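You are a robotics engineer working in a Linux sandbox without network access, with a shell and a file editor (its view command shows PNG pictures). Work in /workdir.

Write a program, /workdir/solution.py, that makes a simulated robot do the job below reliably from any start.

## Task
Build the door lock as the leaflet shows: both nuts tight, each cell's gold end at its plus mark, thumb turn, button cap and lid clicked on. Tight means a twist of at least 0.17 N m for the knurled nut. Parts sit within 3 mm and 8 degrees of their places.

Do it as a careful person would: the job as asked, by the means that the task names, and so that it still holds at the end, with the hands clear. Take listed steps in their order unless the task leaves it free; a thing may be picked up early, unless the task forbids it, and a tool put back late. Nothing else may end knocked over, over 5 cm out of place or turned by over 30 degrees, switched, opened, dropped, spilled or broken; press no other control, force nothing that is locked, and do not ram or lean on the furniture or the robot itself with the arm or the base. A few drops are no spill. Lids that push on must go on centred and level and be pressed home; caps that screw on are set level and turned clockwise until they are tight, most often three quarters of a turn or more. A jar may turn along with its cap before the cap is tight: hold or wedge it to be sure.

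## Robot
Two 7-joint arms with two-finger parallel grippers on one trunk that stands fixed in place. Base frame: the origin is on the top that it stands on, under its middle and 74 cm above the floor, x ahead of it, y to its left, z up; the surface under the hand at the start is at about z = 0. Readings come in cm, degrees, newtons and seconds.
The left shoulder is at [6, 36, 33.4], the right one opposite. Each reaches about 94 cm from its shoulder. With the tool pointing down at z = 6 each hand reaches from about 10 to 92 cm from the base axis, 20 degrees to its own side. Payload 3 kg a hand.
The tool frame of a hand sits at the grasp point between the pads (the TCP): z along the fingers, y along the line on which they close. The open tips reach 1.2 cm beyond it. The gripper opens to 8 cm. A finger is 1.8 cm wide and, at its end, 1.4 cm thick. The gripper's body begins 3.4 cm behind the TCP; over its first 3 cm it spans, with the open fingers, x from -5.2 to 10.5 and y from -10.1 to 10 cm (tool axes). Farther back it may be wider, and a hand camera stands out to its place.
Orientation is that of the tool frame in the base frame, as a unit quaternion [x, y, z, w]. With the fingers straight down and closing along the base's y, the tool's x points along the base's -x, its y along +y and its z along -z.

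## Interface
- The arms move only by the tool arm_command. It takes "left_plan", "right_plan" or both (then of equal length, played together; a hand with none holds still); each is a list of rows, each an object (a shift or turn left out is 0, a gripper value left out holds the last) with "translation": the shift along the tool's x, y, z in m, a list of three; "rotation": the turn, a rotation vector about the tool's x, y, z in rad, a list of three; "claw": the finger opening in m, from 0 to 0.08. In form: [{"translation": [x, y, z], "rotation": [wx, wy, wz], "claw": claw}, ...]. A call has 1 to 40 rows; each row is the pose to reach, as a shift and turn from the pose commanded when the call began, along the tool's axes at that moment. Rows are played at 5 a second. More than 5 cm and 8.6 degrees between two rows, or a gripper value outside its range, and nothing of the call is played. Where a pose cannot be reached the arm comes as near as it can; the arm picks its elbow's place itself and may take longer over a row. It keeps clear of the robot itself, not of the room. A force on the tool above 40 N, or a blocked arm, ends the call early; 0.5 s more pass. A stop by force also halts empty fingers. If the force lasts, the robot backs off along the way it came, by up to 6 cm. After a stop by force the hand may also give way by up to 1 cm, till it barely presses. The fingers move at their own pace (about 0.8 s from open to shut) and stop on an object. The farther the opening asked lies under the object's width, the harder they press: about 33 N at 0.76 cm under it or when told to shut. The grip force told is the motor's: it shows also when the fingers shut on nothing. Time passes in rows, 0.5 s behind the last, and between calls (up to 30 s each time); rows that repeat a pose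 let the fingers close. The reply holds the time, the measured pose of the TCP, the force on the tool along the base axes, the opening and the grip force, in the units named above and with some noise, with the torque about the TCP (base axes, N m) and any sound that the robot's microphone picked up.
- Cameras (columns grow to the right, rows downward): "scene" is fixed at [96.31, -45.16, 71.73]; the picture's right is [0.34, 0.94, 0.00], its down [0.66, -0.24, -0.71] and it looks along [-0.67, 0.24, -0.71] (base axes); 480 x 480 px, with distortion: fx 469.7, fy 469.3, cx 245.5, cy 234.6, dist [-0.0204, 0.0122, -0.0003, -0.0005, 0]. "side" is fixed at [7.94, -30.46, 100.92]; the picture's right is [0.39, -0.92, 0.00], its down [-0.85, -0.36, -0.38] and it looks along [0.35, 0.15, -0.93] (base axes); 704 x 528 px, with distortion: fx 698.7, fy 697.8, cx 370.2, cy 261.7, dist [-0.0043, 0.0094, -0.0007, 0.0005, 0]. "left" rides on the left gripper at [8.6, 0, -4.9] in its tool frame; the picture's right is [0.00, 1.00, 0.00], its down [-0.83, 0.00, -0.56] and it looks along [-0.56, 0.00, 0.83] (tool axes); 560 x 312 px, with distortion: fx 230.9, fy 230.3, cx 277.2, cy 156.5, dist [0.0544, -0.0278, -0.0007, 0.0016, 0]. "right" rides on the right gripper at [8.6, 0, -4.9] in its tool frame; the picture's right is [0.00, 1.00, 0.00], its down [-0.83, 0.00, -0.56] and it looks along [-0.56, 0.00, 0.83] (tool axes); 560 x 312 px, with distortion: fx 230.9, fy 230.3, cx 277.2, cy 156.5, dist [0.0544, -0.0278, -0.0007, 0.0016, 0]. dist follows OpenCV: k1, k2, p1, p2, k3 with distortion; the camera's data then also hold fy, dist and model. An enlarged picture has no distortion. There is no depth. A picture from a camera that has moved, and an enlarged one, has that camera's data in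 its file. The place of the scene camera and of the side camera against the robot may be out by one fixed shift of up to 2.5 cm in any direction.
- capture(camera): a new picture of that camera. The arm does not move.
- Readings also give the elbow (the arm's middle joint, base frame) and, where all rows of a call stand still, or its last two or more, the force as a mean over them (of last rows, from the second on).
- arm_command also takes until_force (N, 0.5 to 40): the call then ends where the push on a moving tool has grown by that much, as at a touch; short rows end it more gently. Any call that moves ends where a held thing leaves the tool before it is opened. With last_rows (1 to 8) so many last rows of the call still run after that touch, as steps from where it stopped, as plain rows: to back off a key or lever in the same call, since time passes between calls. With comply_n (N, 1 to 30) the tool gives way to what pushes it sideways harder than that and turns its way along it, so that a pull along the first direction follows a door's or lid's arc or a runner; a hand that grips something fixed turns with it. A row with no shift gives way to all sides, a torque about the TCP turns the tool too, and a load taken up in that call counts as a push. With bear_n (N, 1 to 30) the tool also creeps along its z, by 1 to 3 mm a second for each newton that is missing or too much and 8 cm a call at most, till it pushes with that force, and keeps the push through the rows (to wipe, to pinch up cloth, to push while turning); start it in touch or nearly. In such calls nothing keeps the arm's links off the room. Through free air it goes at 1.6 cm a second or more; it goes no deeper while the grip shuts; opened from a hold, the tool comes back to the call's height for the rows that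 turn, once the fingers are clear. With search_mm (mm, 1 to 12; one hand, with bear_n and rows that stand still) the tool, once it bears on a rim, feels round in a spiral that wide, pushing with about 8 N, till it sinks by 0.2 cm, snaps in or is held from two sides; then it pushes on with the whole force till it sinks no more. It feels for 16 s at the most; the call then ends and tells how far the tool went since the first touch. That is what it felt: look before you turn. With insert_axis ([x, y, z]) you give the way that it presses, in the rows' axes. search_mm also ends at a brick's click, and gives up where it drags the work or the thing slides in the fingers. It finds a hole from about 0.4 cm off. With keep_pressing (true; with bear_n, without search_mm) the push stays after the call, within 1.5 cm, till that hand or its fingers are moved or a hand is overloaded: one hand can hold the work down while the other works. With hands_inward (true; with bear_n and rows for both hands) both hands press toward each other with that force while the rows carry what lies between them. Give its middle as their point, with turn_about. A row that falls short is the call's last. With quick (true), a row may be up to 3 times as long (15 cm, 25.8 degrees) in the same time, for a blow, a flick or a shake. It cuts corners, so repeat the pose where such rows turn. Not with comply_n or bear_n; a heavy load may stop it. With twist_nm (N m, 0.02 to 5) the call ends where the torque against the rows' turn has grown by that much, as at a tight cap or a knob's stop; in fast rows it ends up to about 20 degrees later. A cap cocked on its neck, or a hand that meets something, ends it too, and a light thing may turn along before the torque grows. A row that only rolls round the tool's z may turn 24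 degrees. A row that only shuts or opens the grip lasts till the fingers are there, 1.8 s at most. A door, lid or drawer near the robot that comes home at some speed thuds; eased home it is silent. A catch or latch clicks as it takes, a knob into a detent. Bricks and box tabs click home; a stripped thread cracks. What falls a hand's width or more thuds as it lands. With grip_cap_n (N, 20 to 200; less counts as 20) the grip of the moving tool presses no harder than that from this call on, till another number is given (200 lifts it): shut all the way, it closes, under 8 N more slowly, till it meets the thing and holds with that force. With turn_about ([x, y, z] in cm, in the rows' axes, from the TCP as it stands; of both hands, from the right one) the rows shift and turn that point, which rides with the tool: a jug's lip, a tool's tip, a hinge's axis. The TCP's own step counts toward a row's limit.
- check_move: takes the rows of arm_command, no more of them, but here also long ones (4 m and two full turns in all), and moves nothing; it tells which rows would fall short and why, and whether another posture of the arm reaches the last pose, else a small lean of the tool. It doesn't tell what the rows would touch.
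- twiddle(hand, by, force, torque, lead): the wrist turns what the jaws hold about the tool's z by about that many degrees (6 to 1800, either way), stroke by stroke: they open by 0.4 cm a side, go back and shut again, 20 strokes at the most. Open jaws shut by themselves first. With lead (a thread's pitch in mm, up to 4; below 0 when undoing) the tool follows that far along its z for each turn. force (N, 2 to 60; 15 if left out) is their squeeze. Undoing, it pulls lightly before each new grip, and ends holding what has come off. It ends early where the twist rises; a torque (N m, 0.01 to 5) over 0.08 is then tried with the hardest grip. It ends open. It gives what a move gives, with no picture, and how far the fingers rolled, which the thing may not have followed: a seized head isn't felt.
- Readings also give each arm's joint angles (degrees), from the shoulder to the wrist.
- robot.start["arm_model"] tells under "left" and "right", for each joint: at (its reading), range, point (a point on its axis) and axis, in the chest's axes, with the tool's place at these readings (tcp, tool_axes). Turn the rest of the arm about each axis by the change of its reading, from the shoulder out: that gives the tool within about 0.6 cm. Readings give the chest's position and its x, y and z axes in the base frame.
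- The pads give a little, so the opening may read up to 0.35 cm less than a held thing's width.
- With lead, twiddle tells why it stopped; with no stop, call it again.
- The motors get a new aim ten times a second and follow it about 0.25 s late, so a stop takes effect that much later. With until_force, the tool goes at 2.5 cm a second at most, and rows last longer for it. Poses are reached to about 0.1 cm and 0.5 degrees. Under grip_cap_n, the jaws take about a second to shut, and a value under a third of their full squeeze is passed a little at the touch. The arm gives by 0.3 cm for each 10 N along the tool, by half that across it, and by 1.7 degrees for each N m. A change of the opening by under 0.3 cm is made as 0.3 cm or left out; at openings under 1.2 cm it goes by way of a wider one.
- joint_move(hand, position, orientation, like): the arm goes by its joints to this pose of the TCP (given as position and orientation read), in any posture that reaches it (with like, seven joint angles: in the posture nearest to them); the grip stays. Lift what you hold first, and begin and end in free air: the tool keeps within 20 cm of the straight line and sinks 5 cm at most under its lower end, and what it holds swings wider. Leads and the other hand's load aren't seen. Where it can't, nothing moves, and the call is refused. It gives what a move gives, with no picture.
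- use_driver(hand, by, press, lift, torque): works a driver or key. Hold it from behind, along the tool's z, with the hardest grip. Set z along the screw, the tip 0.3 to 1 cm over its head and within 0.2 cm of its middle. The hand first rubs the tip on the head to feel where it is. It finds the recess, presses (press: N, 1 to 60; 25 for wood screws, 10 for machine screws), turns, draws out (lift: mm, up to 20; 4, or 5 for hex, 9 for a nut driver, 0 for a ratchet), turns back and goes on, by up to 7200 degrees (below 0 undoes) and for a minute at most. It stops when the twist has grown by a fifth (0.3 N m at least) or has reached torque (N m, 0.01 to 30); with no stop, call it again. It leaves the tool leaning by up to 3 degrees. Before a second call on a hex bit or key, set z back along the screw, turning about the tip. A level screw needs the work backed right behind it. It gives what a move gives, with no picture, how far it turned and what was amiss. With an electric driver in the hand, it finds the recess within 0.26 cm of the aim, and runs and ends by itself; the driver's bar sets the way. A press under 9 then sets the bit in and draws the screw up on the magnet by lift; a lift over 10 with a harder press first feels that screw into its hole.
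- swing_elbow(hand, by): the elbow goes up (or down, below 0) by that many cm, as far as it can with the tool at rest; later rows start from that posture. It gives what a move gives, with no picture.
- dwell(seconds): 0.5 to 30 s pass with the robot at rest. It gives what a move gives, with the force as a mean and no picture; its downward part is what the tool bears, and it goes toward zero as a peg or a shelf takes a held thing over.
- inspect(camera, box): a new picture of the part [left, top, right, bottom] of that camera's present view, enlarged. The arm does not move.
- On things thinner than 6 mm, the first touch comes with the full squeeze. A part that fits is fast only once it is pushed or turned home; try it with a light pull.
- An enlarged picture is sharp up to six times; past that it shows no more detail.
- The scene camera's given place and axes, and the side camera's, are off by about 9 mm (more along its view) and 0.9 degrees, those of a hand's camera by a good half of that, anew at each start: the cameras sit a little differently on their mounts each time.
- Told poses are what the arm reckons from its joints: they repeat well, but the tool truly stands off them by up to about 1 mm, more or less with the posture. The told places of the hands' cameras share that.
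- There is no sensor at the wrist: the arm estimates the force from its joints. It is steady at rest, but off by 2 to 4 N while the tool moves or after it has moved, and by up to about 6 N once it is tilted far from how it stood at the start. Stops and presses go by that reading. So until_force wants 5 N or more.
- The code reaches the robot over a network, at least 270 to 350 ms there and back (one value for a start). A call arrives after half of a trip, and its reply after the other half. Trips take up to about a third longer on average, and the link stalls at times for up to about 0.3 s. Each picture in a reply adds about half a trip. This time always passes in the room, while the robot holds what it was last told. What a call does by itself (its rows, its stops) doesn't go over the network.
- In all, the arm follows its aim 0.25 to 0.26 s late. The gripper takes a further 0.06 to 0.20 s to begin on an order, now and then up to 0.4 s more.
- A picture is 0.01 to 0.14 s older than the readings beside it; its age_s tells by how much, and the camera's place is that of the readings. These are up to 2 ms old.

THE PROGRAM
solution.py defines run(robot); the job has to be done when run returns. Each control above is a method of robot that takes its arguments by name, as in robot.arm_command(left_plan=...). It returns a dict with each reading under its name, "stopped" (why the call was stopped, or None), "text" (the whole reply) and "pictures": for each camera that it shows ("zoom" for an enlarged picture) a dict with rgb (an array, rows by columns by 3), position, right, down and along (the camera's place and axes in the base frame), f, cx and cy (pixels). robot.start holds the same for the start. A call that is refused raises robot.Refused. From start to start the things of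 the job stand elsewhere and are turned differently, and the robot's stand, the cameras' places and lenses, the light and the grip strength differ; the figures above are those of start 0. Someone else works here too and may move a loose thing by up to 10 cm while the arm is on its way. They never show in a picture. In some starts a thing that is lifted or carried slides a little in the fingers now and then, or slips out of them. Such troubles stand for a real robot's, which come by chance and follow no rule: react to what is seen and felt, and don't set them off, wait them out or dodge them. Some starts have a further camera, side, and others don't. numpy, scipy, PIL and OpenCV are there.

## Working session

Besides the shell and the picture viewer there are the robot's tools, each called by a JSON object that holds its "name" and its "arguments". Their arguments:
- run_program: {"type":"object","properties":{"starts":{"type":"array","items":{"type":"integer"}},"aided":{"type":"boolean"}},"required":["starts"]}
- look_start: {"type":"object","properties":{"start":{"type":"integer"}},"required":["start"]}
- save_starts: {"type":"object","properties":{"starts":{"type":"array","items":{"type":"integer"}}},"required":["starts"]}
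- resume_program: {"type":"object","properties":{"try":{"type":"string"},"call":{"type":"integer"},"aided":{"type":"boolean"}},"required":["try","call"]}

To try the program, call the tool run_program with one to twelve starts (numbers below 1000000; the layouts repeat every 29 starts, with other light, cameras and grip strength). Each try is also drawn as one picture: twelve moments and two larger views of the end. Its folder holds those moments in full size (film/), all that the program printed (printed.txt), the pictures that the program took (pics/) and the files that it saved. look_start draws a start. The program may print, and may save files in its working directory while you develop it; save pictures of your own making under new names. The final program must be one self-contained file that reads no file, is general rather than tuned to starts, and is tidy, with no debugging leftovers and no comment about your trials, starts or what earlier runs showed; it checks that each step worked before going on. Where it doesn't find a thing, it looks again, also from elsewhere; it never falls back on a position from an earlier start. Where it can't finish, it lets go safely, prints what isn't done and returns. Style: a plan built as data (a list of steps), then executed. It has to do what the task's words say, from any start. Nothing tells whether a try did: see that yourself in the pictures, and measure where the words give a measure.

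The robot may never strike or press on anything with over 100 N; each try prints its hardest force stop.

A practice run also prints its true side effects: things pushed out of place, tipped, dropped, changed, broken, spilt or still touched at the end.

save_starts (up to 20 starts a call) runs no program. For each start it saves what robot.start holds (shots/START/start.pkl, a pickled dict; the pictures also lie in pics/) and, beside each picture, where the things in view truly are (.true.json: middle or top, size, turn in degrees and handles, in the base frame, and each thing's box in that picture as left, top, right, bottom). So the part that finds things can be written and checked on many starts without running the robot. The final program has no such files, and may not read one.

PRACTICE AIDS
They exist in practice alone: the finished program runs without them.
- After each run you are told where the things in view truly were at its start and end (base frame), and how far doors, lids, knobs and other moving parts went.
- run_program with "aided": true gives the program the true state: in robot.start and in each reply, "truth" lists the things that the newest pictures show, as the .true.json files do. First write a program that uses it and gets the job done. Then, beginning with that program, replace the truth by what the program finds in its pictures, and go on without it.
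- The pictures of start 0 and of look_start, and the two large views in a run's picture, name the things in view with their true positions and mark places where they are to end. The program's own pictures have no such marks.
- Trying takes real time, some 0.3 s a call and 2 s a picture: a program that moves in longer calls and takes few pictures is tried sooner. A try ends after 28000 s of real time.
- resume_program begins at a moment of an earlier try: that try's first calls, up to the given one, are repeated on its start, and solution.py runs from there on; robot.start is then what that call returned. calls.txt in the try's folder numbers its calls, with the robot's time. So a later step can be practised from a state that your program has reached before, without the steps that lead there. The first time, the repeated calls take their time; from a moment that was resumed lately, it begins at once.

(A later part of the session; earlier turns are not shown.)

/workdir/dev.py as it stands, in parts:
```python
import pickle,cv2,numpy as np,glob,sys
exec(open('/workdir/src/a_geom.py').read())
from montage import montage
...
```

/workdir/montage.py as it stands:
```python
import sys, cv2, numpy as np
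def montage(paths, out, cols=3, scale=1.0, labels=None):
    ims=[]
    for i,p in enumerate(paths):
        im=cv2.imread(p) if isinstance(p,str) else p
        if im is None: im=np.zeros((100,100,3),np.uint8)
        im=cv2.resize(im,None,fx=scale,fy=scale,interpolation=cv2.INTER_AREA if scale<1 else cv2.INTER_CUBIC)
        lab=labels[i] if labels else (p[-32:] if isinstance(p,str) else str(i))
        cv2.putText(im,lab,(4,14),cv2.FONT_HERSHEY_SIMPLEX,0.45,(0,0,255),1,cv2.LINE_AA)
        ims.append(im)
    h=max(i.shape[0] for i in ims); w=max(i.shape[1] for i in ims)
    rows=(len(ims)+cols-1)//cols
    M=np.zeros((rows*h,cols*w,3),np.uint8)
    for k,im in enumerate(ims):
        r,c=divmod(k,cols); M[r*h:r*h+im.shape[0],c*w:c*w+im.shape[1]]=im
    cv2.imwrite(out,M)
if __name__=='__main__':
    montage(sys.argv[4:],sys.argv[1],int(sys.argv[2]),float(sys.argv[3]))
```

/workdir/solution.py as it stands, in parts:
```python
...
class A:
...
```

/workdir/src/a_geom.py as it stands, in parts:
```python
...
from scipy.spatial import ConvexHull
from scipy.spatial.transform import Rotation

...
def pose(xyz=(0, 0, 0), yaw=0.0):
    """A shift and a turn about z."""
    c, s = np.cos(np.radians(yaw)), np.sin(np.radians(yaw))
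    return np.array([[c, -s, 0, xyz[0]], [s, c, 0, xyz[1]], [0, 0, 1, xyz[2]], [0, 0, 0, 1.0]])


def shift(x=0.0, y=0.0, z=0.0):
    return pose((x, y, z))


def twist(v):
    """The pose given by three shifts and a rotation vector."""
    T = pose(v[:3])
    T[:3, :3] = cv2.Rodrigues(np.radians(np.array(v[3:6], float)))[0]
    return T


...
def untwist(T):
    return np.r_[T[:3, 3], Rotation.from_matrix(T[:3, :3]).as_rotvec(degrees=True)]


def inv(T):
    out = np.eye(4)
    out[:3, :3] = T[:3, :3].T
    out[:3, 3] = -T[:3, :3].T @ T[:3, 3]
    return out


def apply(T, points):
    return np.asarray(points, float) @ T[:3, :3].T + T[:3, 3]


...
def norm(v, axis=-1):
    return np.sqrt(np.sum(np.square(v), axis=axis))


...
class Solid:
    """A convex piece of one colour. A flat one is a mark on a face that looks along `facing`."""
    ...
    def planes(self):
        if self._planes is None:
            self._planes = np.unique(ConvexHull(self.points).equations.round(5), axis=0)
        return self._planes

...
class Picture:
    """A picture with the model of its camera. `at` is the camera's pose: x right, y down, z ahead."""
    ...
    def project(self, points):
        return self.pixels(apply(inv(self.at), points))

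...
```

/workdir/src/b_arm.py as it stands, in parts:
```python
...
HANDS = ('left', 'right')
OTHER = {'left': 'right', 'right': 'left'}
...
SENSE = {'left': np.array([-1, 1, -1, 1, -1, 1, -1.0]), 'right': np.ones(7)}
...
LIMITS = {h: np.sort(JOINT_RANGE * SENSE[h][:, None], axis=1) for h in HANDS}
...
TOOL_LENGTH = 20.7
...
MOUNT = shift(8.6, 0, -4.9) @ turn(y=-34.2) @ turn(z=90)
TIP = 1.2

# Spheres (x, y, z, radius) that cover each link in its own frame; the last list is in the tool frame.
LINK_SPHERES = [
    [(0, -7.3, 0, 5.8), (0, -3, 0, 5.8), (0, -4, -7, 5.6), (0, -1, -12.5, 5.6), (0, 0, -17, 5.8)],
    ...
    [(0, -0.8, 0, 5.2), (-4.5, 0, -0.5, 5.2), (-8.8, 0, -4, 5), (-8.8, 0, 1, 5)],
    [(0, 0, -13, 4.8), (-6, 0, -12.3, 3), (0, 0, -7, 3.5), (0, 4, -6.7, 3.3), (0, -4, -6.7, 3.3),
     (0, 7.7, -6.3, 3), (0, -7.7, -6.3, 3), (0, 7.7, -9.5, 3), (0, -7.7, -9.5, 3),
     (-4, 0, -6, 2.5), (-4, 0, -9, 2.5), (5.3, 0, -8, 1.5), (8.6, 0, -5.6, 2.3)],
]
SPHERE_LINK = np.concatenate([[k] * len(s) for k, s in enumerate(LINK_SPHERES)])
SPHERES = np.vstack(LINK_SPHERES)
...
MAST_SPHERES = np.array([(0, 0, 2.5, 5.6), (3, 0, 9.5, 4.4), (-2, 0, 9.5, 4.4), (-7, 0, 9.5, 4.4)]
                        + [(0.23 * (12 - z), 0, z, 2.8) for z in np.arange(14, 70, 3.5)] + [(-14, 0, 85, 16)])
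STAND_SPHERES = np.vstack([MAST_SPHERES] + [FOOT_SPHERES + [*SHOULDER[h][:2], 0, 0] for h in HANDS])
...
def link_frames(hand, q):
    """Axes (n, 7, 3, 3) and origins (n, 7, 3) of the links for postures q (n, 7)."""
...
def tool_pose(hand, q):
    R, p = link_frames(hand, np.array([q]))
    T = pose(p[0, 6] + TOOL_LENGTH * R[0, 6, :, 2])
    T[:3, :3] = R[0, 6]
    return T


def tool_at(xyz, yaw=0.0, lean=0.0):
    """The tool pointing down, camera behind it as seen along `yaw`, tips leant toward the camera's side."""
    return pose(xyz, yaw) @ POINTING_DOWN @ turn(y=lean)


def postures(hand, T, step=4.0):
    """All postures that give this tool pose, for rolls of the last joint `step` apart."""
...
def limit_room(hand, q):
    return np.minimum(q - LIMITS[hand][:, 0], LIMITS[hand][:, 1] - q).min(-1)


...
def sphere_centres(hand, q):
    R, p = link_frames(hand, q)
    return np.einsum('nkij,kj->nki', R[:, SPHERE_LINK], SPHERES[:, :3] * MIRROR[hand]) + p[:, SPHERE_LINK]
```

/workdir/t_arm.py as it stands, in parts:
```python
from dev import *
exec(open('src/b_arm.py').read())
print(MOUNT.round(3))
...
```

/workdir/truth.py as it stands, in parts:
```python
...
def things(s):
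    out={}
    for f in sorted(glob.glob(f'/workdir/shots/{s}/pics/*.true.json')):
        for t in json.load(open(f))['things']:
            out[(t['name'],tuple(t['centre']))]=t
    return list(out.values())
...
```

View /workdir/view/a.png

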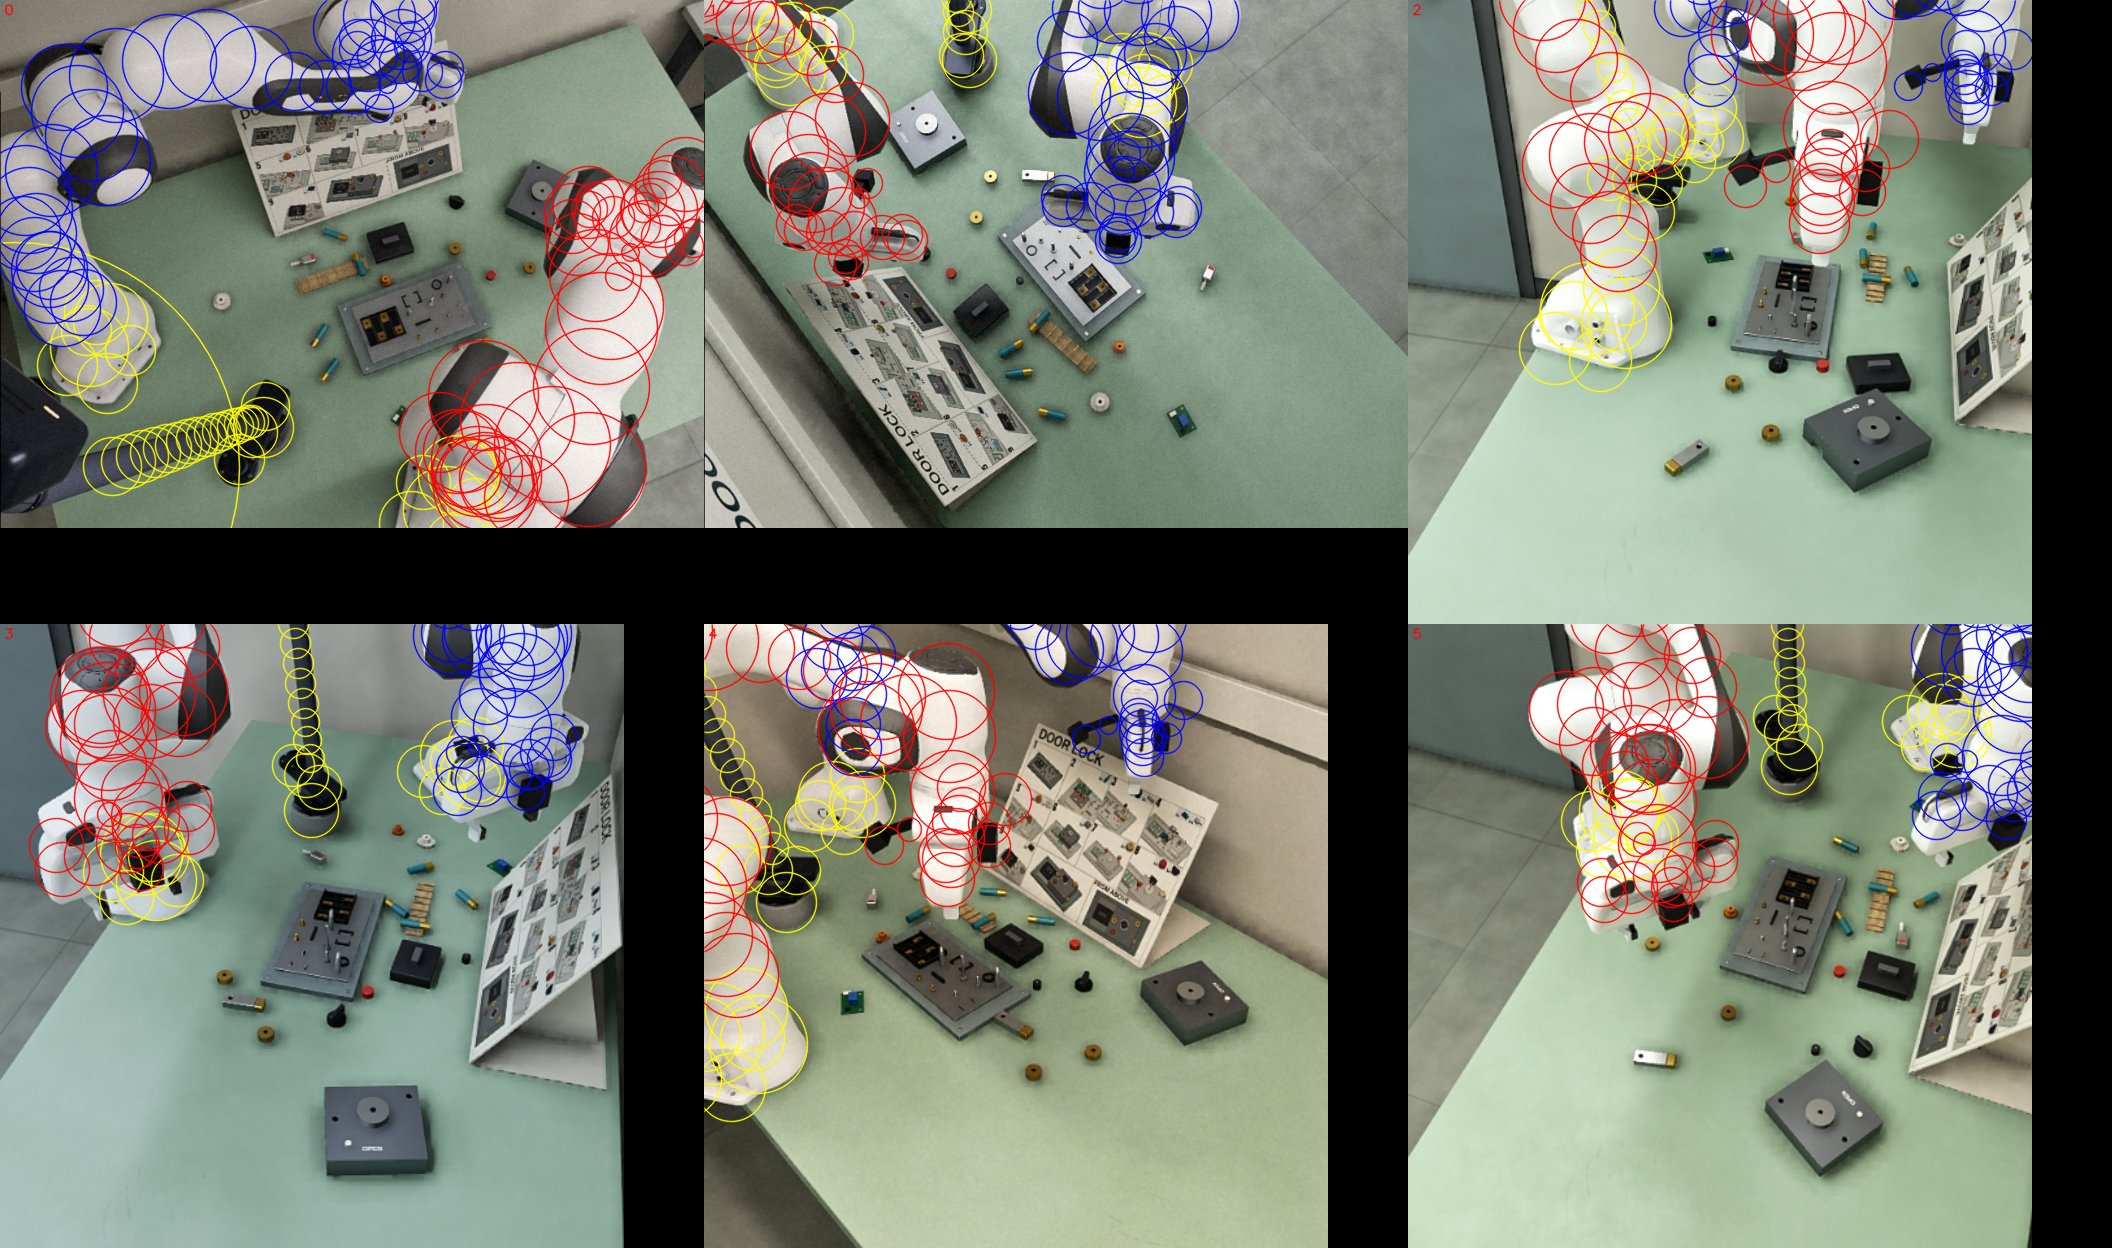

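```bash
cd /workdir; python - <<'E'
s=open('src/b_arm.py').read()
s=s.replace("[(0, 0, -13, 4.8), (-6, 0, -12.3, 3), (0, 0, -7, 3.5),","[(0, 0, -13, 4.8), (0, -6, -12.3, 3), (0, 0, -7, 3.5),")
s=s.replace("(5.3, 0, -8, 1.5), (8.6, 0, -5.6, 2.3)]","(5.3, 0, -8, 1.5), (8.8, 0, -5.9, 2.5)]")
s=s.replace("np.arange(14, 70, 3.5)] + [(-14, 0, 85, 16)])","np.arange(14, 76, 3.5)] + [(-17, 0, 85, 13)])")
open('src/b_arm.py','w').write(s)
E
cat > src/c_motion.py <<'E'


# ---------------------------------------------------------------- moving clear of things

class Trouble(Exception):
    """A step did not work; the program may try it again."""


SELF_PAIRS = np.array([(i, j) for i, j in itertools.combinations(range(len(SPHERES)), 2)
                       if SPHERE_LINK[j] - SPHERE_LINK[i] >= 4
                       or SPHERE_LINK[i] == 4 and SPHERE_LINK[j] == 6 and SPHERES[i, 2] < -5])
JOINT_WEIGHT = np.array([1, 1, 1, 1, 0.6, 0.6, 0.35])


class Room:
    """What the links must keep clear of: the robot itself, the table, walls and tall things."""

    def __init__(self):
        self.walls = np.zeros((0, 4))
        self.tall = []
        self.posture = {}

    def clearance(self, hand, q, load=0.0, alone=False):
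        """The least gap of each posture. `load` is the radius of a ball round the fingertips."""
        centres, radii, links = sphere_centres(hand, q), SPHERES[:, 3], SPHERE_LINK
        i, j = SELF_PAIRS.T
        gaps = [norm(centres[:, i] - centres[:, j]) - radii[i] - radii[j] + 0.5, centres[..., 2] - radii + 2]
        if load:
            centres = np.concatenate([centres, tool_points(hand, q)[:, None]], 1)
            radii, links = np.r_[radii, load], np.r_[links, 6]
        fixed = STAND_SPHERES
        if not alone:
            other = sphere_centres(OTHER[hand], self.posture[OTHER[hand]][None])[0]
            fixed = np.vstack([fixed, np.c_[other, SPHERES[:, 3] + 1.5]])
        outer = links >= 2
        apart = cdist(centres[:, outer].reshape(-1, 3), fixed[:, :3]) - fixed[:, 3]
        gaps.append(apart.min(1).reshape(len(q), -1) - radii[outer])
        gaps += [centres[:, outer] @ wall[:3] + wall[3] - radii[outer] for wall in self.walls]
        gaps += [(centres @ s.planes[:, :3].T + s.planes[:, 3]).max(-1) - radii for s in self.tall]
        return np.concatenate(gaps, 1).min(1)

    def choices(self, hand, T, load=0.0, alone=False, step=5.0):
        """Free postures for a tool pose with their costs, the most comfortable first."""
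        q = postures(hand, T, step)
        q = q[(limit_room(hand, q) > 4) & (np.abs(q[:, 2]) < 100) & (np.abs(q[:, 4]) < 120) & (q[:, 3] > 35)]
        if not len(q):
            return q, np.zeros(0)
        gap = self.clearance(hand, q, load, alone)
        cost = ((q[:, 2] / 45) ** 2 + (q[:, 4] / 55) ** 2 + 25 / limit_room(hand, q) + 6 / gap.clip(0.5, 8)
                + (np.minimum(q[:, 3] - 60, 0) / 15) ** 2)
        order = [k for k in np.argsort(cost) if gap[k] > 0.5]
        return q[order], cost[order]

    def route(self, hand, start, goal, load):
        """Postures through which straight joint moves lead to the goal, well above the work."""
        ends = np.array([start, goal])
        need = min(2.5, self.clearance(hand, ends, load).min() - 0.3)
        floor = min(CARRY_HEIGHT, tool_points(hand, ends)[:, 2].min()) - 1.5

        def free(a, b):
            q = np.linspace(a, b, 2 + int(np.abs(JOINT_WEIGHT * (b - a)).max() / 2))
            level = link_frames(hand, q)[0][:, 6, 2, 2].max() < -0.2
            return level and tool_points(hand, q)[:, 2].min() > floor and self.clearance(hand, q, load).min() > need

        if free(start, goal):
            return [goal]
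        random = np.random.default_rng(0)
        trees = [[[start]], [[goal]]]
        for attempt in range(2500):
            aim = random.normal(start + random.random() * (goal - start), (15 + attempt / 25) * JOINT_WEIGHT)
            aim = aim.clip(LIMITS[hand][:, 0] + 5, LIMITS[hand][:, 1] - 5)
            grown = []
            for tree in trees:
                path = min(tree, key=lambda p: norm(JOINT_WEIGHT * (p[-1] - aim)))
                for share in (1.0, 0.3):
                    step = path[-1] + share * (aim - path[-1])
                    if free(path[-1], step):
                        tree.append(path + [step])
                        grown += [tree[-1]] * (share == 1)
                        break
            if len(grown) == 2:
                path, short = grown[0] + grown[1][-2::-1], [start]
                while len(path) > 1:
                    path = path[next((k for k in range(len(path) - 1, 1, -1) if free(path[0], path[k])), 1):]
                    short.append(path[0])
                return short[1:]
        raise Trouble(f'no free way for the {hand} arm')


class Arm:
    """One arm with its hand and camera."""

    def __init__(self, name, link, room):
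        self.name, self.link, self.room = name, link, room
        self.mount = np.eye(4)
        self.load = EMPTY_HAND

    def reading(self, key):
        return np.array(self.link.readings[f'{self.name}_{key}'], float)

    @property
    def at(self):
        T = pose(self.reading('position'))
        T[:3, :3] = Rotation.from_quat(self.reading('orientation')).as_matrix()
        return T

    @property
    def q(self):
        return self.reading('joint angles') * SENSE[self.name]

    @property
    def width(self):
        return float(self.reading('gripper_width'))

    def rows(self, goal, pace, claw=None):
        move = untwist(inv(self.at) @ goal)
        count = int(np.clip(np.ceil(max(norm(move[:3]) / pace, norm(move[3:]) / 7)), 1, 36))
        grip = {} if claw is None else {'claw': float(np.clip(claw, 0, 8)) / 100}
        return [{'translation': (move[:3] * k / count / 100).tolist(),
                 'rotation': np.radians(move[3:] * k / count).tolist(), **grip} for k in range(1, count + 1)]

    def play(self, rows, **options):
        return self.link.call('arm_command', **{f'{self.name}_plan': rows}, **options)

    def line(self, goal, pace=2.5, claw=None, **options):
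        """Goes straight, `pace` cm a row; tells why it was stopped, if it was."""
        return self.play(self.rows(goal, pace, claw), **options)['stopped']

    def grip(self, opening, **options):
        self.play([{'claw': float(np.clip(opening, 0, 8)) / 100}], **options)
        return self.width

    def travel(self, goal):
        """Goes by the joints to a posture, on a way that is clear."""
        for target in self.room.route(self.name, self.q, goal, self.load):
            start = self.q
            way = tool_points(self.name, np.linspace(start, target, 9))
            bow = norm(way - np.linspace(way[0], way[-1], 9)).max()
            pieces = 1 + int(max(np.sqrt(bow / 5), np.abs(JOINT_WEIGHT * (target - start)).max() / 70))
            for q in np.linspace(start, target, pieces + 1)[1:]:
                T = tool_pose(self.name, q)
                reply = self.link.call('joint_move', hand=self.name, position=T[:3, 3].tolist(),
                                       orientation=Rotation.from_matrix(T[:3, :3]).as_quat().tolist(),
                                       like=(q * SENSE[self.name]).tolist())
                if reply['stopped'] or norm(self.at[:3, 3] - T[:3, 3]) > 2:
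                    raise Trouble(f'the {self.name} arm was stopped on its way')

    def picture(self, box=None):
        if box is None:
            data = self.link.call('capture', camera=self.name)['pictures'][self.name]
        else:
            data = self.link.call('inspect', camera=self.name, box=[int(round(b)) for b in box])['pictures']['zoom']
        picture = Picture(data)
        picture.at = picture.told @ self.mount
        return picture


class Link:
    """The robot, with its newest readings."""

    def __init__(self, robot, room):
        self.robot, self.room, self.readings = robot, room, {}
        self.note(robot.start)

    def note(self, reply):
        self.readings.update(reply)
        for hand in HANDS:
            self.room.posture[hand] = np.array(self.readings[f'{hand}_joint angles'], float) * SENSE[hand]

    def call(self, control, **arguments):
        try:
            reply = getattr(self.robot, control)(**arguments)
        except self.robot.Refused as refusal:
            raise Trouble(f'{control} was refused: {refusal}') from None
        self.note(reply)
        return reply
E
python - <<'E'
s=open('/workdir/src/b_arm.py').read()
s=s.replace('''def tool_at(xyz''','''def tool_points(hand, q):
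    R, p = link_frames(hand, q)
    return p[:, 6] + TOOL_LENGTH * R[:, 6, :, 2]


def tool_at(xyz''')
s=s.replace("TIP = 1.2\n","TIP = 1.2\nEMPTY_HAND = 4.0\nCARRY_HEIGHT = 16.0\n")
open('/workdir/src/b_arm.py','w').write(s)
s=open('/workdir/src/a_geom.py').read()
s=s.replace("from scipy.spatial.transform","from scipy.spatial.distance import cdist\nfrom scipy.spatial.transform")
open('/workdir/src/a_geom.py','w').write(s)
E
cat > build.py <<'E'
"""build.py [extra files...]: solution.py = src/[a-z]_*.py (only those up to letter given by -u) + extra"""
import sys,glob
args=sys.argv[1:]; upto='z'
if args and args[0]=='-u': upto=args[1]; args=args[2:]
files=[f for f in sorted(glob.glob('/workdir/src/?_*.py')) if f.split('/')[-1][0]<=upto]+args
open('/workdir/solution.py','w').write(''.join(open(f).read() for f in files))
print(files)
E
mkdir -p exp; cat > exp/common.py <<'E'

import pickle
def extra(r): return ' | '.join(l for l in r['text'].split('\n') if not l.startswith(('t:','left_','right_','chest','left joints','right joints')))
LOG=[]
def shot(arm,box=None,tag=''):
    r=arm.link.call('capture',camera=arm.name) if box is None else arm.link.call('inspect',camera=arm.name,box=[int(round(b)) for b in box])
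    p=r['pictures'][arm.name if box is None else 'zoom']
    LOG.append(dict(cam=arm.name,box=box,tag=tag,pic=p,read={k:v for k,v in arm.link.readings.items() if k not in('pictures','arm_model')}))
    return Picture(p)
def save(): pickle.dump(LOG,open('log.pkl','wb'))
def known_room(room,P):
    room.walls=np.array([np.r_[-P[:3,1],P[:3,1]@P[:3,3]+45],np.r_[P[:3,0],-P[:3,0]@P[:3,3]+72]])
    room.tall=[Solid(apply(P,[(x,y,z) for x in(-30,30) for y,z in((25,0),(46,0),(46,27),(38,27))]),'')]
def aimed(target,yaw,lean,dist):
    T=tool_at((0,0,0),yaw,lean); C=T@MOUNT
    T[:3,3]=np.array(target)-C[:3,2]*dist-C[:3,3]; return T
E
cat > exp/t1.py <<'E'

def run(robot):
    room=Room(); link=Link(robot,room); A={h:Arm(h,link,room) for h in HANDS}
    known_room(room,pose((30,-20,0),-90))
    a=A['right']
    def rep(tag,T):
        print(tag,'t',link.readings['t'],'err',untwist(inv(T)@a.at).round(3),'F',a.reading('force'),extra(link.readings))
    for k,T in enumerate([tool_at((32,-22,20),0),tool_at((32,-22,16),90),tool_at((50,-50,16),-60,20)]):
        q,c=room.choices('right',T,4)
        print('want',q[0].round(1)); a.travel(q[0]); print('got ',a.q.round(1)); rep('travel',T)
        for i in range(2):
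            link.call('dwell',seconds=0.5); rep('dwell',T)
        p=shot(a); rep('capture',T); print(' cam in tool',untwist(inv(a.at@MOUNT)@p.told).round(3))
        if k==0: print(link.readings['text'])
        for i in range(3):
            a.line(T); rep('line',T)
        p=shot(a); rep('capture',T); print(' cam in tool',untwist(inv(a.at@MOUNT)@p.told).round(3))
        for d in ([0,0,4],[.05,0,4],[.05,.1,4],[.05,.08,4],[0,0,0]):
            G=T@shift(*d); a.line(G,1.0); rep('move '+str(d),G)
        p=shot(a); rep('capture',T); print(' cam in tool',untwist(inv(a.at@MOUNT)@p.told).round(3))
    save()
E
python build.py -u c exp/common.py exp/t1.py; python -c "import solution"; python - <<'E'
import pickle; print(pickle.load(open('/workdir/plate_cam.pkl','rb')))
E
```

```text
['/workdir/src/a_geom.py', '/workdir/src/b_arm.py', '/workdir/src/c_motion.py', 'exp/common.py', 'exp/t1.py']
{'px': np.float64(30.415652953436688), 'py': np.float64(-23.86346281925879), 'pyaw': np.float64(-90.06045276972712), 'pz': 0.0, 'sx0': np.float64(-13.12525900652807), 'sx1': np.float64(13.575026867123187), 'sy': np.float64(7.362270389409523), 'sz': np.float64(1.1859804113100236), 'scx0': np.float64(-12.192090396864252), 'scx1': np.float64(12.568103817821004), 'scy': np.float64(6.390215073354977), 'scr': np.float64(0.3567316693711885), 'scz': np.float64(1.261251529834493), 'lx': np.float64(10.681203723156043), 'ly': np.float64(5.898410080210665), 'lz': np.float64(1.5419152568917873), 'hx0': np.float64(-10.055527480041917), 'hx1': np.float64(-2.56354190009291), 'hy': np.float64(2.9420083942390676), 'hyi': np.float64(2.541529521475929), 'hz': np.float64(2.5345588448628753), 'hdz': np.float64(2.180747929364695), 'c0': np.float64(-9.006146359615204), 'cp': np.float64(1.7961994714051872), 'pl0':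 np.float64(0.8457997839425009), 'pl1': np.float64(2.5028166255310187), 'plw': np.float64(0.747256628476281), 'plz': np.float64(1.5393564502934818), 'rx': np.float64(6.768318191834906), 'ry': np.float64(4.243000898952585), 'ro': np.float64(1.0476534973606242), 'ri': np.float64(0.7484688871386113), 'rz': np.float64(1.919158925762516), 'mx0': np.float64(-0.7653474417821269), 'mx1': np.float64(2.7279064171069773), 'my0': np.float64(1.9504264645057565), 'my1': np.float64(4.440484642211542), 'mt': np.float64(0.29411762842648603), 'ml': np.float64(0.9415543681627352), 'mz': np.float64(1.8885337952591177), 'bx0': np.float64(-0.31828209390993434), 'bx1': np.float64(2.873479605199364), 'by0': np.float64(-2.1939909654030685), 'by1': np.float64(-1.7000286515465215), 'bz': np.float64(2.082248888255326), 'p0x': np.float64(-0.6158364545764836), 'p1x': np.float64(3.171056790291976), 'ppy': np.float64(-4.3922671058784015), 'pr': np.float64(0.4035918903227383), 'pzs': np.float64(2.0945617824952745), 'ppr': np.float64(0.17216586238556217), 'ppz': np.float64(2.8325769360735342), 'dx': np.float64(6.373257915383642), 'dy': np.float64(-2.3988966046391944), 'dr': np.float64(0.3022595421626286), 'dz': np.float64(2.5908994413143582), 'gx0': np.float64(8.984292052427703), 'gx1': np.float64(9.919443141507704), 'gyi': np.float64(1.054215167285457), 'gyo': np.float64(1.3429001987569666), 'gz': np.float64(2.097933000708893), 'ax': np.float64(-0.718131364383563), 'ay': np.float64(0.49736212798085117), 'Bx': np.float64(9.262882026718275), 'By': np.float64(3.990841206304915), 'ar': np.float64(0.41796699026878664), 'az': np.float64(4.555452863101011), 'atr': np.float64(0.2936994943869684), 'atz': np.float64(5.813191670329569), 'Sx': np.float64(4.170085851051527), 'Sy': np.float64(1.0002479356237346), 'Sr':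 np.float64(0.6039296404447977), 'Sz': np.float64(2.0926329294831727), 'Str': np.float64(0.2929506285833947), 'Stz': np.float64(6.615246394435032), 'qx': np.float64(7.0675346975103785), 'qy': np.float64(1.695998634803148), 'qr': np.float64(0.5059186407742899), 'qz': np.float64(2.0809327376277174), 'qtr': np.float64(0.2449843336800214), 'qtz': np.float64(3.820492113805184), 'bev': np.float64(0.0971363405074408), 'm0': np.float64(-0.2739911044805733), 'm1': np.float64(-0.37211266345130145), 'm2': np.float64(1.271460654119481), 'm3': np.float64(-0.04305720634432228), 'm4': np.float64(0.3954466828697382), 'm5': np.float64(-0.34309947980416766), 'v0_0': np.float64(-0.007475500620304824), 'v0_1': np.float64(0.030858768654152123), 'v0_2': np.float64(0.02166548967630537), 'v0_3': np.float64(-0.03217960713863503), 'v0_4': np.float64(-0.01033848889048874), 'v0_5': np.float64(0.006449072067648554), 'v1_0': np.float64(-0.0064061882783155565), 'v1_1': np.float64(0.006698485357085897), 'v1_2': np.float64(0.0022737249578651257), 'v1_3': np.float64(6.981403296017356e-05), 'v1_4': np.float64(-0.01816117872348881), 'v1_5': np.float64(-0.0029656423497658843), 'v2_0': np.float64(0.004166548686076692), 'v2_1': np.float64(-0.00559837236379464), 'v2_2': np.float64(0.010645805887920847), 'v2_3': np.float64(0.0156411763385385), 'v2_4': np.float64(0.016097899695400132), 'v2_5': np.float64(-0.010586479366728414), 'v3_0': np.float64(0.007185850646046749), 'v3_1': np.float64(0.00889303599824042), 'v3_2': np.float64(-0.011969982603387632), 'v3_3': np.float64(-0.025571398903326492), 'v3_4': np.float64(0.007698746782750959), 'v3_5': np.float64(0.0013684596255720662), 'v4_0': np.float64(-0.0022382619992106483), 'v4_1': np.float64(-0.006757171161093732), 'v4_2': np.float64(-0.015445620289754948), 'v4_3':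 np.float64(-0.006862262630640118), 'v4_4': np.float64(0.001500922572333618), 'v4_5': np.float64(0.001229621784269691), 'v5_0': np.float64(0.004767736214493129), 'v5_1': np.float64(-0.034095187115515), 'v5_2': np.float64(-0.007169745555866001), 'v5_3': np.float64(0.04889333535542094), 'v5_4': np.float64(0.0032009739676310913), 'v5_5': np.float64(0.004508315805327188)}
```

{"name": "run_program", "arguments": {"starts": [1]}}

```text
start 1: the program ran to its end; ended at 55 s after 44 calls; force stops 0; side effects: none; picture: runs/007_start1/film.png
truly, at the start (base frame, cm): dead bolt middle [31.1, -42.2, 0.7], turned -89.0 degrees; round buzzer middle [39.6, -33.0, 0.7], turned 2.0 degrees; worm motor middle [27.3, 12.5, 0.9], turned 42.0 degrees; large gear middle [20.4, 3.7, 0.8], turned 124.0 degrees; small gear middle [39.6, -9.5, 0.8], turned 177.0 degrees; circuit board middle [38.7, 2.7, 0.8], turned 80.0 degrees; lock cover middle [54.1, -60.4, 2.3], turned 11.0 degrees; teal cell middle [28.4, -3.9, 0.7], turned 77.0 degrees; teal cell middle [37.2, -4.5, 0.7], turned -136.0 degrees; teal cell middle [51.6, -13.3, 0.7], turned 99.0 degrees; teal cell middle [44.5, -17.8, 1.2], turned -90.0 degrees; knurled nut middle [33.0, -50.2, 0.7], turned 138.0 degrees; knurled nut middle [26.9, -62.4, 0.7], turned 78.0 degrees; thumb turn middle [40.0, -55.2, 1.1], turned -4.0 degrees; red button cap middle [43.9, -36.3, 0.6], turned 168.0 degrees; battery lid middle [47.0, -28.1, 1.6], turned -129.0 degrees
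truly, at the end (base frame, cm): dead bolt middle [31.1, -42.2, 0.7], turned -89.0 degrees; round buzzer middle [39.6, -33.0, 0.7], turned 2.0 degrees; worm motor middle [27.3, 12.5, 0.9], turned 42.0 degrees; large gear middle [20.4, 3.7, 0.8], turned 124.0 degrees; small gear middle [39.6, -9.5, 0.8], turned 177.0 degrees; circuit board middle [38.7, 2.7, 0.8], turned 80.0 degrees; lock cover middle [54.1, -60.4, 2.3], turned 11.0 degrees; teal cell middle [28.4, -3.9, 0.7], turned 77.0 degrees; teal cell middle [37.2, -4.5, 0.7], turned -136.0 degrees; teal cell middle [51.6, -13.3, 0.7], turned 99.0 degrees; teal cell middle [44.5, -17.8, 1.2], turned -90.0 degrees; knurled nut middle [33.0, -50.2, 0.7], turned 138.0 degrees; knurled nut middle [26.9, -62.4, 0.7], turned 78.0 degrees; thumb turn middle [40.0, -55.2, 1.1], turned -4.0 degrees; red button cap middle [43.9, -36.3, 0.6], turned 168.0 degrees; battery lid middle [47.0, -28.1, 1.6], turned -129.0 degrees
12  0.005  0.005 -0.009]
line t 25.5 err [-0.06  -0.04   0.06   0.081 -0.243 -0.162] F [-1.8 -0.1 -0.6] 
line t 26.6 err [ 0.01   0.1   -0.04   0.081 -0.243 -0.162] F [-1.6  0.6 -1.3] 
line t 27.7 err [ 0.02  -0.01   0.05  -0.081  0.243 -0.324] F [-2.3  1.  -1.4] 
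capture t 27.7 err [ 0.02  -0.01   0.05  -0.081  0.243 -0.324] F [-2.3  1.  -1.4] taken
 cam in tool [ 0.116 -0.065 -0.012 -0.013 -0.088  0.119]
move [0, 0, 4] t 29.9 err [-0.02  -0.05  -0.04  -0.081  0.243  0.324] F [-1.  -0.8  1.9] 
move [0.05, 0, 4] t 31.0 err [ 0.02   0.01  -0.03   0.081 -0.243  0.162] F [-0.6 -0.4  1.5] 
move [0.05, 0.1, 4] t 32.0 err [-0.01   0.02   0.1    0.081 -0.243 -0.324] F [ 0.1 -1.   1. ] 
move [0.05, 0.08, 4] t 33.0 err [-0.03   0.02  -0.01  -0.162  0.162  0.324] F [ 0.5 -1.5  0.1] 
move [0, 0, 0] t 34.8 err [ 0.     0.    -0.05  -0.     0.162 -0.324] F [-0.9 -0.3 -0.1] 
capture t 34.8 err [ 0.     0.    -0.05  -0.     0.162 -0.324] F [-0.9 -0.3 -0.1] taken
 cam in tool [ 0.099 -0.019 -0.032  0.06  -0.073  0.064]
want [ -7.5   9.5 -14.  132.7  17.7  55.5  26. ]
got  [ -7.4   9.5 -14.1 132.7  17.7  55.4  26.3]
travel t 40.5 err [-0.006  0.017 -0.013  0.12  -0.141  0.233] F [-0.5  2.7 -1.8] 
dwell t 41.8 err [-0.013  0.004 -0.005  0.05  -0.092  0.061] F [-0.4  2.7 -1.8] 
dwell t 43.2 err [-0.026  0.007 -0.009  0.05  -0.092  0.061] F [-0.7  2.6 -1.8] 
capture t 43.2 err [-0.026  0.007 -0.009  0.05  -0.092  0.061] F [-0.7  2.6 -1.8] taken
 cam in tool [-0.098 -0.01  -0.028 -0.051 -0.05   0.108]
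line t 44.8 err [-0.013  0.004 -0.005  0.05  -0.092  0.061] F [-0.7  2.7 -1.8] 
line t 45.8 err [ 0.025 -0.052  0.02  -0.295  0.248  0.059] F [-0.3  2.2 -1.8] 
line t 46.9 err [-0.07   0.023  0.017  0.236 -0.143 -0.425] F [-0.7  1.5 -2.1] 
capture t 46.9 err [-0.07   0.023  0.017  0.236 -0.143 -0.425] F [-0.7  1.5 -2.1] taken
 cam in tool [-0.085 -0.006 -0.032  0.012 -0.037  0.112]
move [0, 0, 4] t 49.1 err [ 0.118  0.016 -0.03   0.05  -0.092  0.061] F [-1.5  0.3  1.5] 
move [0.05, 0, 4] t 50.1 err [ 0.061  0.003 -0.022  0.05  -0.092  0.061] F [-1.6  0.4  1.4] 
move [0.05, 0.1, 4] t 51.1 err [-0.131 -0.04   0.036 -0.277  0.259 -0.039] F [-2.3  1.4  1.1] 
move [0.05, 0.08, 4] t 52.2 err [ 0.032 -0.003 -0.033  0.05  -0.092  0.061] F [-1.6  0.5 -0.2] 
move [0, 0, 0] t 53.9 err [ 0.029  0.006  0.011  0.023 -0.085  0.215] F [-2.   2.2 -1.3] 
capture t 53.9 err [ 0.029  0.006  0.011  0.023 -0.085  0.215] F [-2.   2.2 -1.3] taken
 cam in tool [-0.099 -0.049 -0.016 -0.074  0.018 -0.016]
```

```bash
cd /workdir; head -50 runs/007_start1/printed.txt; head -30 runs/007_start1/calls.txt | cut -c1-200
```

```text
want [-26.1 -61.9  64.7 167.7  59.5  67.7 -14. ]
got  [-24.7 -59.7  63.4 167.9  57.8  65.5 -12.8]
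travel t 3.8 err [-0.03   0.01   0.02   0.115 -0.115 -0.115] F [1.3 1.3 1.5] 
dwell t 5.2 err [-0.04   0.01   0.01   0.115  0.    -0.115] F [1.1 1.3 1.5] 
dwell t 6.5 err [-0.04   0.01   0.01   0.115  0.    -0.115] F [1.1 1.5 1.4] 
capture t 6.5 err [-0.04   0.01   0.01   0.115  0.    -0.115] F [1.1 1.5 1.4] taken
 cam in tool [-0.072 -0.086 -0.07  -0.07  -0.04   0.062]
taken
line t 8.0 err [ 0.04   0.04   0.     0.115  0.    -0.115] F [1.3 0.8 1. ] 
line t 9.2 err [-0.01  -0.02   0.03  -0.458 -0.229  0.344] F [ 0.2  1.  -0.1] 
line t 10.3 err [-0.01   0.     0.02   0.229  0.    -0.344] F [-0.1  1.5 -0.4] 
capture t 10.3 err [-0.01   0.     0.02   0.229  0.    -0.344] F [-0.1  1.5 -0.4] taken
 cam in tool [-0.048 -0.064 -0.067 -0.003 -0.091  0.094]
move [0, 0, 4] t 12.5 err [ 0.08  -0.03  -0.05   0.344  0.229  0.229] F [0.5 1.  1.9] 
move [0.05, 0, 4] t 13.5 err [-0.08  -0.01  -0.01  -0.229  0.     0.229] F [-0.3 -0.4  1.7] 
move [0.05, 0.1, 4] t 14.6 err [ 0.01  -0.01  -0.02  -0.229  0.    -0.344] F [ 0.2 -0.2  1.3] 
move [0.05, 0.08, 4] t 15.7 err [ 0.03  -0.01   0.     0.115  0.115  0.115] F [ 0.1 -0.3  1.1] 
move [0, 0, 0] t 17.5 err [ 0.04   0.06   0.02   0.115 -0.115  0.115] F [-0.5  0.2 -2.8] 
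capture t 17.5 err [ 0.04   0.06   0.02   0.115 -0.115  0.115] F [-0.5  0.2 -2.8] taken
 cam in tool [-0.057 -0.043 -0.062  0.011 -0.036 -0.018]
want [ -26.4  -51.4   70.5  169.2   63.1   55.7 -104. ]
got  [ -24.3  -47.6   67.9  169.5   59.6   52.3 -101.7]
travel t 21.1 err [ 0.04  -0.01  -0.03  -0.081  0.243  0.162] F [-1.2  1.  -0.7] 
dwell t 22.5 err [ 0.03  -0.01  -0.04  -0.081  0.243  0.324] F [-1.2  0.9 -0.6] 
dwell t 23.9 err [ 0.04  -0.01  -0.04  -0.081  0.243  0.324] F [-1.1  0.8 -0.6] 
capture t 23.9 err [ 0.04  -0.01  -0.04  -0.081  0.243  0.324] F [-1.1  0.8 -0.6] taken
 cam in tool [ 0.088 -0.03  -0.012  0.005  0.005 -0.009]
line t 25.5 err [-0.06  -0.04   0.06   0.081 -0.243 -0.162] F [-1.8 -0.1 -0.6] 
line t 26.6 err [ 0.01   0.1   -0.04   0.081 -0.243 -0.162] F [-1.6  0.6 -1.3] 
line t 27.7 err [ 0.02  -0.01   0.05  -0.081  0.243 -0.324] F [-2.3  1.  -1.4] 
capture t 27.7 err [ 0.02  -0.01   0.05  -0.081  0.243 -0.324] F [-2.3  1.  -1.4] taken
 cam in tool [ 0.116 -0.065 -0.012 -0.013 -0.088  0.119]
move [0, 0, 4] t 29.9 err [-0.02  -0.05  -0.04  -0.081  0.243  0.324] F [-1.  -0.8  1.9] 
move [0.05, 0, 4] t 31.0 err [ 0.02   0.01  -0.03   0.081 -0.243  0.162] F [-0.6 -0.4  1.5] 
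move [0.05, 0.1, 4] t 32.0 err [-0.01   0.02   0.1    0.081 -0.243 -0.324] F [ 0.1 -1.   1. ] 
move [0.05, 0.08, 4] t 33.0 err [-0.03   0.02  -0.01  -0.162  0.162  0.324] F [ 0.5 -1.5  0.1] 
move [0, 0, 0] t 34.8 err [ 0.     0.    -0.05  -0.     0.162 -0.324] F [-0.9 -0.3 -0.1] 
capture t 34.8 err [ 0.     0.    -0.05  -0.     0.162 -0.324] F [-0.9 -0.3 -0.1] taken
 cam in tool [ 0.099 -0.019 -0.032  0.06  -0.073  0.064]
want [ -7.5   9.5 -14.  132.7  17.7  55.5  26. ]
got  [ -7.4   9.5 -14.1 132.7  17.7  55.4  26.3]
travel t 40.5 err [-0.006  0.017 -0.013  0.12  -0.141  0.233] F [-0.5  2.7 -1.8] 
dwell t 41.8 err [-0.013  0.004 -0.005  0.05  -0.092  0.061] F [-0.4  2.7 -1.8] 
dwell t 43.2 err [-0.026  0.007 -0.009  0.05  -0.092  0.061] F [-0.7  2.6 -1.8] 
capture t 43.2 err [-0.026  0.007 -0.009  0.05  -0.092  0.061] F [-0.7  2.6 -1.8] taken
 cam in tool [-0.098 -0.01  -0.028 -0.051 -0.05   0.108]
line t 44.8 err [-0.013  0.004 -0.005  0.05  -0.092  0.061] F [-0.7  2.7 -1.8] 
line t 45.8 err [ 0.025 -0.052  0.02  -0.295  0.248  0.059] F [-0.3  2.2 -1.8] 
line t 46.9 err [-0.07   0.023  0.017  0.236 -0.143 -0.425] F [-0.7  1.5 -2.1] 
capture t 46.9 err [-0.07   0.023  0.017  0.236 -0.143 -0.425] F [-0.7  1.5 -2.1] taken
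1 1.8 s joint_move
2 3.8 s joint_move
3 5.2 s dwell
4 6.5 s dwell
5 6.8 s capture
6 8.0 s arm_command
7 9.2 s arm_command
8 10.3 s arm_command
9 10.6 s capture
10 12.5 s arm_command
11 13.5 s arm_command
12 14.6 s arm_command
13 15.7 s arm_command
14 17.5 s arm_command
15 17.8 s capture
16 21.1 s joint_move
17 22.5 s dwell
18 23.9 s dwell
19 24.2 s capture
20 25.5 s arm_command
21 26.6 s arm_command
22 27.7 s arm_command
23 28.1 s capture
24 29.9 s arm_command
25 31.0 s arm_command
26 32.0 s arm_command
27 33.0 s arm_command
28 34.8 s arm_command
29 35.1 s capture
30 37.8 s joint_move
```

```bash
cd /workdir; python - <<'E'
s=open('src/c_motion.py').read()
s=s.replace("""        self.load = EMPTY_HAND

    def reading""","""        self.load = EMPTY_HAND
        self.aim = self.at

    def reading""")
old=s[s.index("    def rows(self, goal"):s.index("    def grip(self")]
new='''    def play(self, rows, **options):
        return self.link.call('arm_command', **{f'{self.name}_plan': rows}, **options)

    def line(self, goal, pace=2.5, claw=None, **options):
        """Goes straight, `pace` cm a row; tells why it was stopped, if it was."""
        move = untwist(inv(self.aim) @ goal)
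        count = int(np.clip(np.ceil(max(norm(move[:3]) / pace, norm(move[3:]) / 7)), 1, 40))
        grip = {} if claw is None else {'claw': float(np.clip(claw, 0, 8)) / 100}
        stopped = self.play([{'translation': (move[:3] * k / count / 100).tolist(),
                              'rotation': np.radians(move[3:] * k / count).tolist(), **grip}
                             for k in range(1, count + 1)], **options)['stopped']
        self.aim = self.at if stopped else goal
        return stopped

'''
s=s.replace(old,new)
s=s.replace("""                if reply['stopped'] or norm(self.at[:3, 3] - T[:3, 3]) > 2:
""","""                self.aim = T
                if reply['stopped'] or norm(self.at[:3, 3] - T[:3, 3]) > 2:
                    self.aim = self.at
""")
open('src/c_motion.py','w').write(s)
E
cat >> exp/common.py <<'E'
def box_for(arm,points,margin=0.3):
    full=Picture(arm.link.robot.start['pictures'][arm.name],arm.at@MOUNT@arm.mount)
    uv=full.project(points); lo,hi=uv.min(0),uv.max(0); c=(lo+hi)/2
    k=min(6,560/(hi[0]-lo[0]),312/(hi[1]-lo[1])); k=max(k,1); h=np.array([280,156])/k
    c=np.clip(c,h,[560,312]-h); return np.r_[c-h,c+h]
def park(arm,az):
    T=tool_at(SHOULDER[arm.name]*[1,1,0]+apply(pose(yaw=az),[30,0,52]),az)
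    q,c=arm.room.choices(arm.name,T,4); arm.travel(q[0])
E
cat > exp/t2.py <<'E'

PARTS={'bolt':(31.1,-42.2,.7,3.6),'buzzer':(39.6,-33,.7,1.4),'small':(39.6,-9.5,.8,1.5),'cover':(54.1,-60.4,2.3,8),'nut':(33,-50.2,.7,1.5),'turn':(40,-55.2,1.1,2.2),
 'cap':(43.9,-36.3,.6,1.4),'lid':(47,-28.1,1.6,5.2),'rack':(45,-12,.5,7.5)}
def run(robot):
    room=Room(); link=Link(robot,room); A={h:Arm(h,link,room) for h in HANDS}
    known_room(room,pose((30.4,-23.9,0),-90))
    a=A['right']; a.mount=twist([-.27,-.37,1.27,-.04,.40,-.34])
    park(A['left'],-10)
    for name,(x,y,z,r) in PARTS.items():
        n=0
        for yaw,lean in[(0,30),(0,-14),(90,0),(180,0),(-90,-14),(45,10),(-135,0),(-45,0),(135,0)]:
            if n>=6: break
            T=aimed((x,y,z),yaw,lean,24 if r>4 or lean<0 else 20)
            q,c=room.choices('right',T,4)
            if not len(q) or c[0]>9: continue
            try: a.travel(q[0])
            except Trouble as e: print(name,yaw,e); continue
            n+=1
            pts=np.array([(x,y,z)])+r*np.vstack([np.eye(3),-np.eye(3)])*[1,1,.5]
            shot(a,box_for(a,pts),name)
        print(name,n,link.readings['t'])
    T=tool_at((50,-50,20),0); a.travel(room.choices('right',T,4)[0][0])
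    for w in(8,5,3,1.5,0):
        a.grip(w); print(w,a.width,a.reading('grip_force')); shot(a,None,f'fingers{w}'); shot(a,[140,156,420,312],f'fingers{w}')
    save()
E
python build.py -u c exp/common.py exp/t2.py; python -c "import solution"
```

```text
['/workdir/src/a_geom.py', '/workdir/src/b_arm.py', '/workdir/src/c_motion.py', 'exp/common.py', 'exp/t2.py']
```

{"name": "run_program", "arguments": {"starts": [1]}}

```text
start 1: the program ran to its end; ended at 303 s after 156 calls; force stops 0; side effects: none; picture: runs/008_start1/film.png
truly, at the start (base frame, cm): dead bolt middle [31.1, -42.2, 0.7], turned -89.0 degrees; round buzzer middle [39.6, -33.0, 0.7], turned 2.0 degrees; worm motor middle [27.3, 12.5, 0.9], turned 42.0 degrees; large gear middle [20.4, 3.7, 0.8], turned 124.0 degrees; small gear middle [39.6, -9.5, 0.8], turned 177.0 degrees; circuit board middle [38.7, 2.7, 0.8], turned 80.0 degrees; lock cover middle [54.1, -60.4, 2.3], turned 11.0 degrees; teal cell middle [28.4, -3.9, 0.7], turned 77.0 degrees; teal cell middle [37.2, -4.5, 0.7], turned -136.0 degrees; teal cell middle [51.6, -13.3, 0.7], turned 99.0 degrees; teal cell middle [44.5, -17.8, 1.2], turned -90.0 degrees; knurled nut middle [33.0, -50.2, 0.7], turned 138.0 degrees; knurled nut middle [26.9, -62.4, 0.7], turned 78.0 degrees; thumb turn middle [40.0, -55.2, 1.1], turned -4.0 degrees; red button cap middle [43.9, -36.3, 0.6], turned 168.0 degrees; battery lid middle [47.0, -28.1, 1.6], turned -129.0 degrees
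truly, at the end (base frame, cm): dead bolt middle [31.1, -42.2, 0.7], turned -89.0 degrees; round buzzer middle [39.6, -33.0, 0.7], turned 2.0 degrees; worm motor middle [27.3, 12.5, 0.9], turned 42.0 degrees; large gear middle [20.4, 3.7, 0.8], turned 124.0 degrees; small gear middle [39.6, -9.5, 0.8], turned 177.0 degrees; circuit board middle [38.7, 2.7, 0.8], turned 80.0 degrees; lock cover middle [54.1, -60.4, 2.3], turned 11.0 degrees; teal cell middle [28.4, -3.9, 0.7], turned 77.0 degrees; teal cell middle [37.2, -4.5, 0.7], turned -136.0 degrees; teal cell middle [51.6, -13.3, 0.7], turned 99.0 degrees; teal cell middle [44.5, -17.8, 1.2], turned -90.0 degrees; knurled nut middle [33.0, -50.2, 0.7], turned 138.0 degrees; knurled nut middle [26.9, -62.4, 0.7], turned 78.0 degrees; thumb turn middle [40.0, -55.2, 1.1], turned -4.0 degrees; red button cap middle [43.9, -36.3, 0.6], turned 168.0 degrees; battery lid middle [47.0, -28.1, 1.6], turned -129.0 degrees
bolt 1 7.7
buzzer 6 38.1
small 6 69.1
cover 6 104.1
nut 6 134.9
turn 6 177.5
cap 6 213.8
lid 6 255.9
rack 6 288.4
8 7.99 0.0
5 5.0 0.2
3 3.0 0.1
1.5 1.51 0.0
0 0.0 31.6
```

```bash
cd /workdir; python - <<'E'
from dev import *
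L=pickle.load(open('runs/008_start1/log.pkl','rb'))
ims=[];lab=[]
for t in('bolt','buzzer','small','nut','turn','cap'):
    for i,l in enumerate(L):
        if l['tag']==t:
            im=l['pic']['rgb'][...,::-1]; im=im[:,124:436] if t!='bolt' else cv2.resize(im[:,60:500],(312,221))
            ims.append((255*(im/255.)**.75).astype('u1')); lab.append(f'{i} {t}')
ims=ims[1:]+ims[:1]; lab=lab[1:]+lab[:1]
montage(ims,'view/a.png',6,0.9,lab)
ims=[(255*(l['pic']['rgb'][...,::-1]/255.)**.7).astype('u1') for l in L if l['tag'] in('cover','lid','rack')]
montage(ims[:14],'view/b.png',4,0.85)
E
```

```text
(no output)
```

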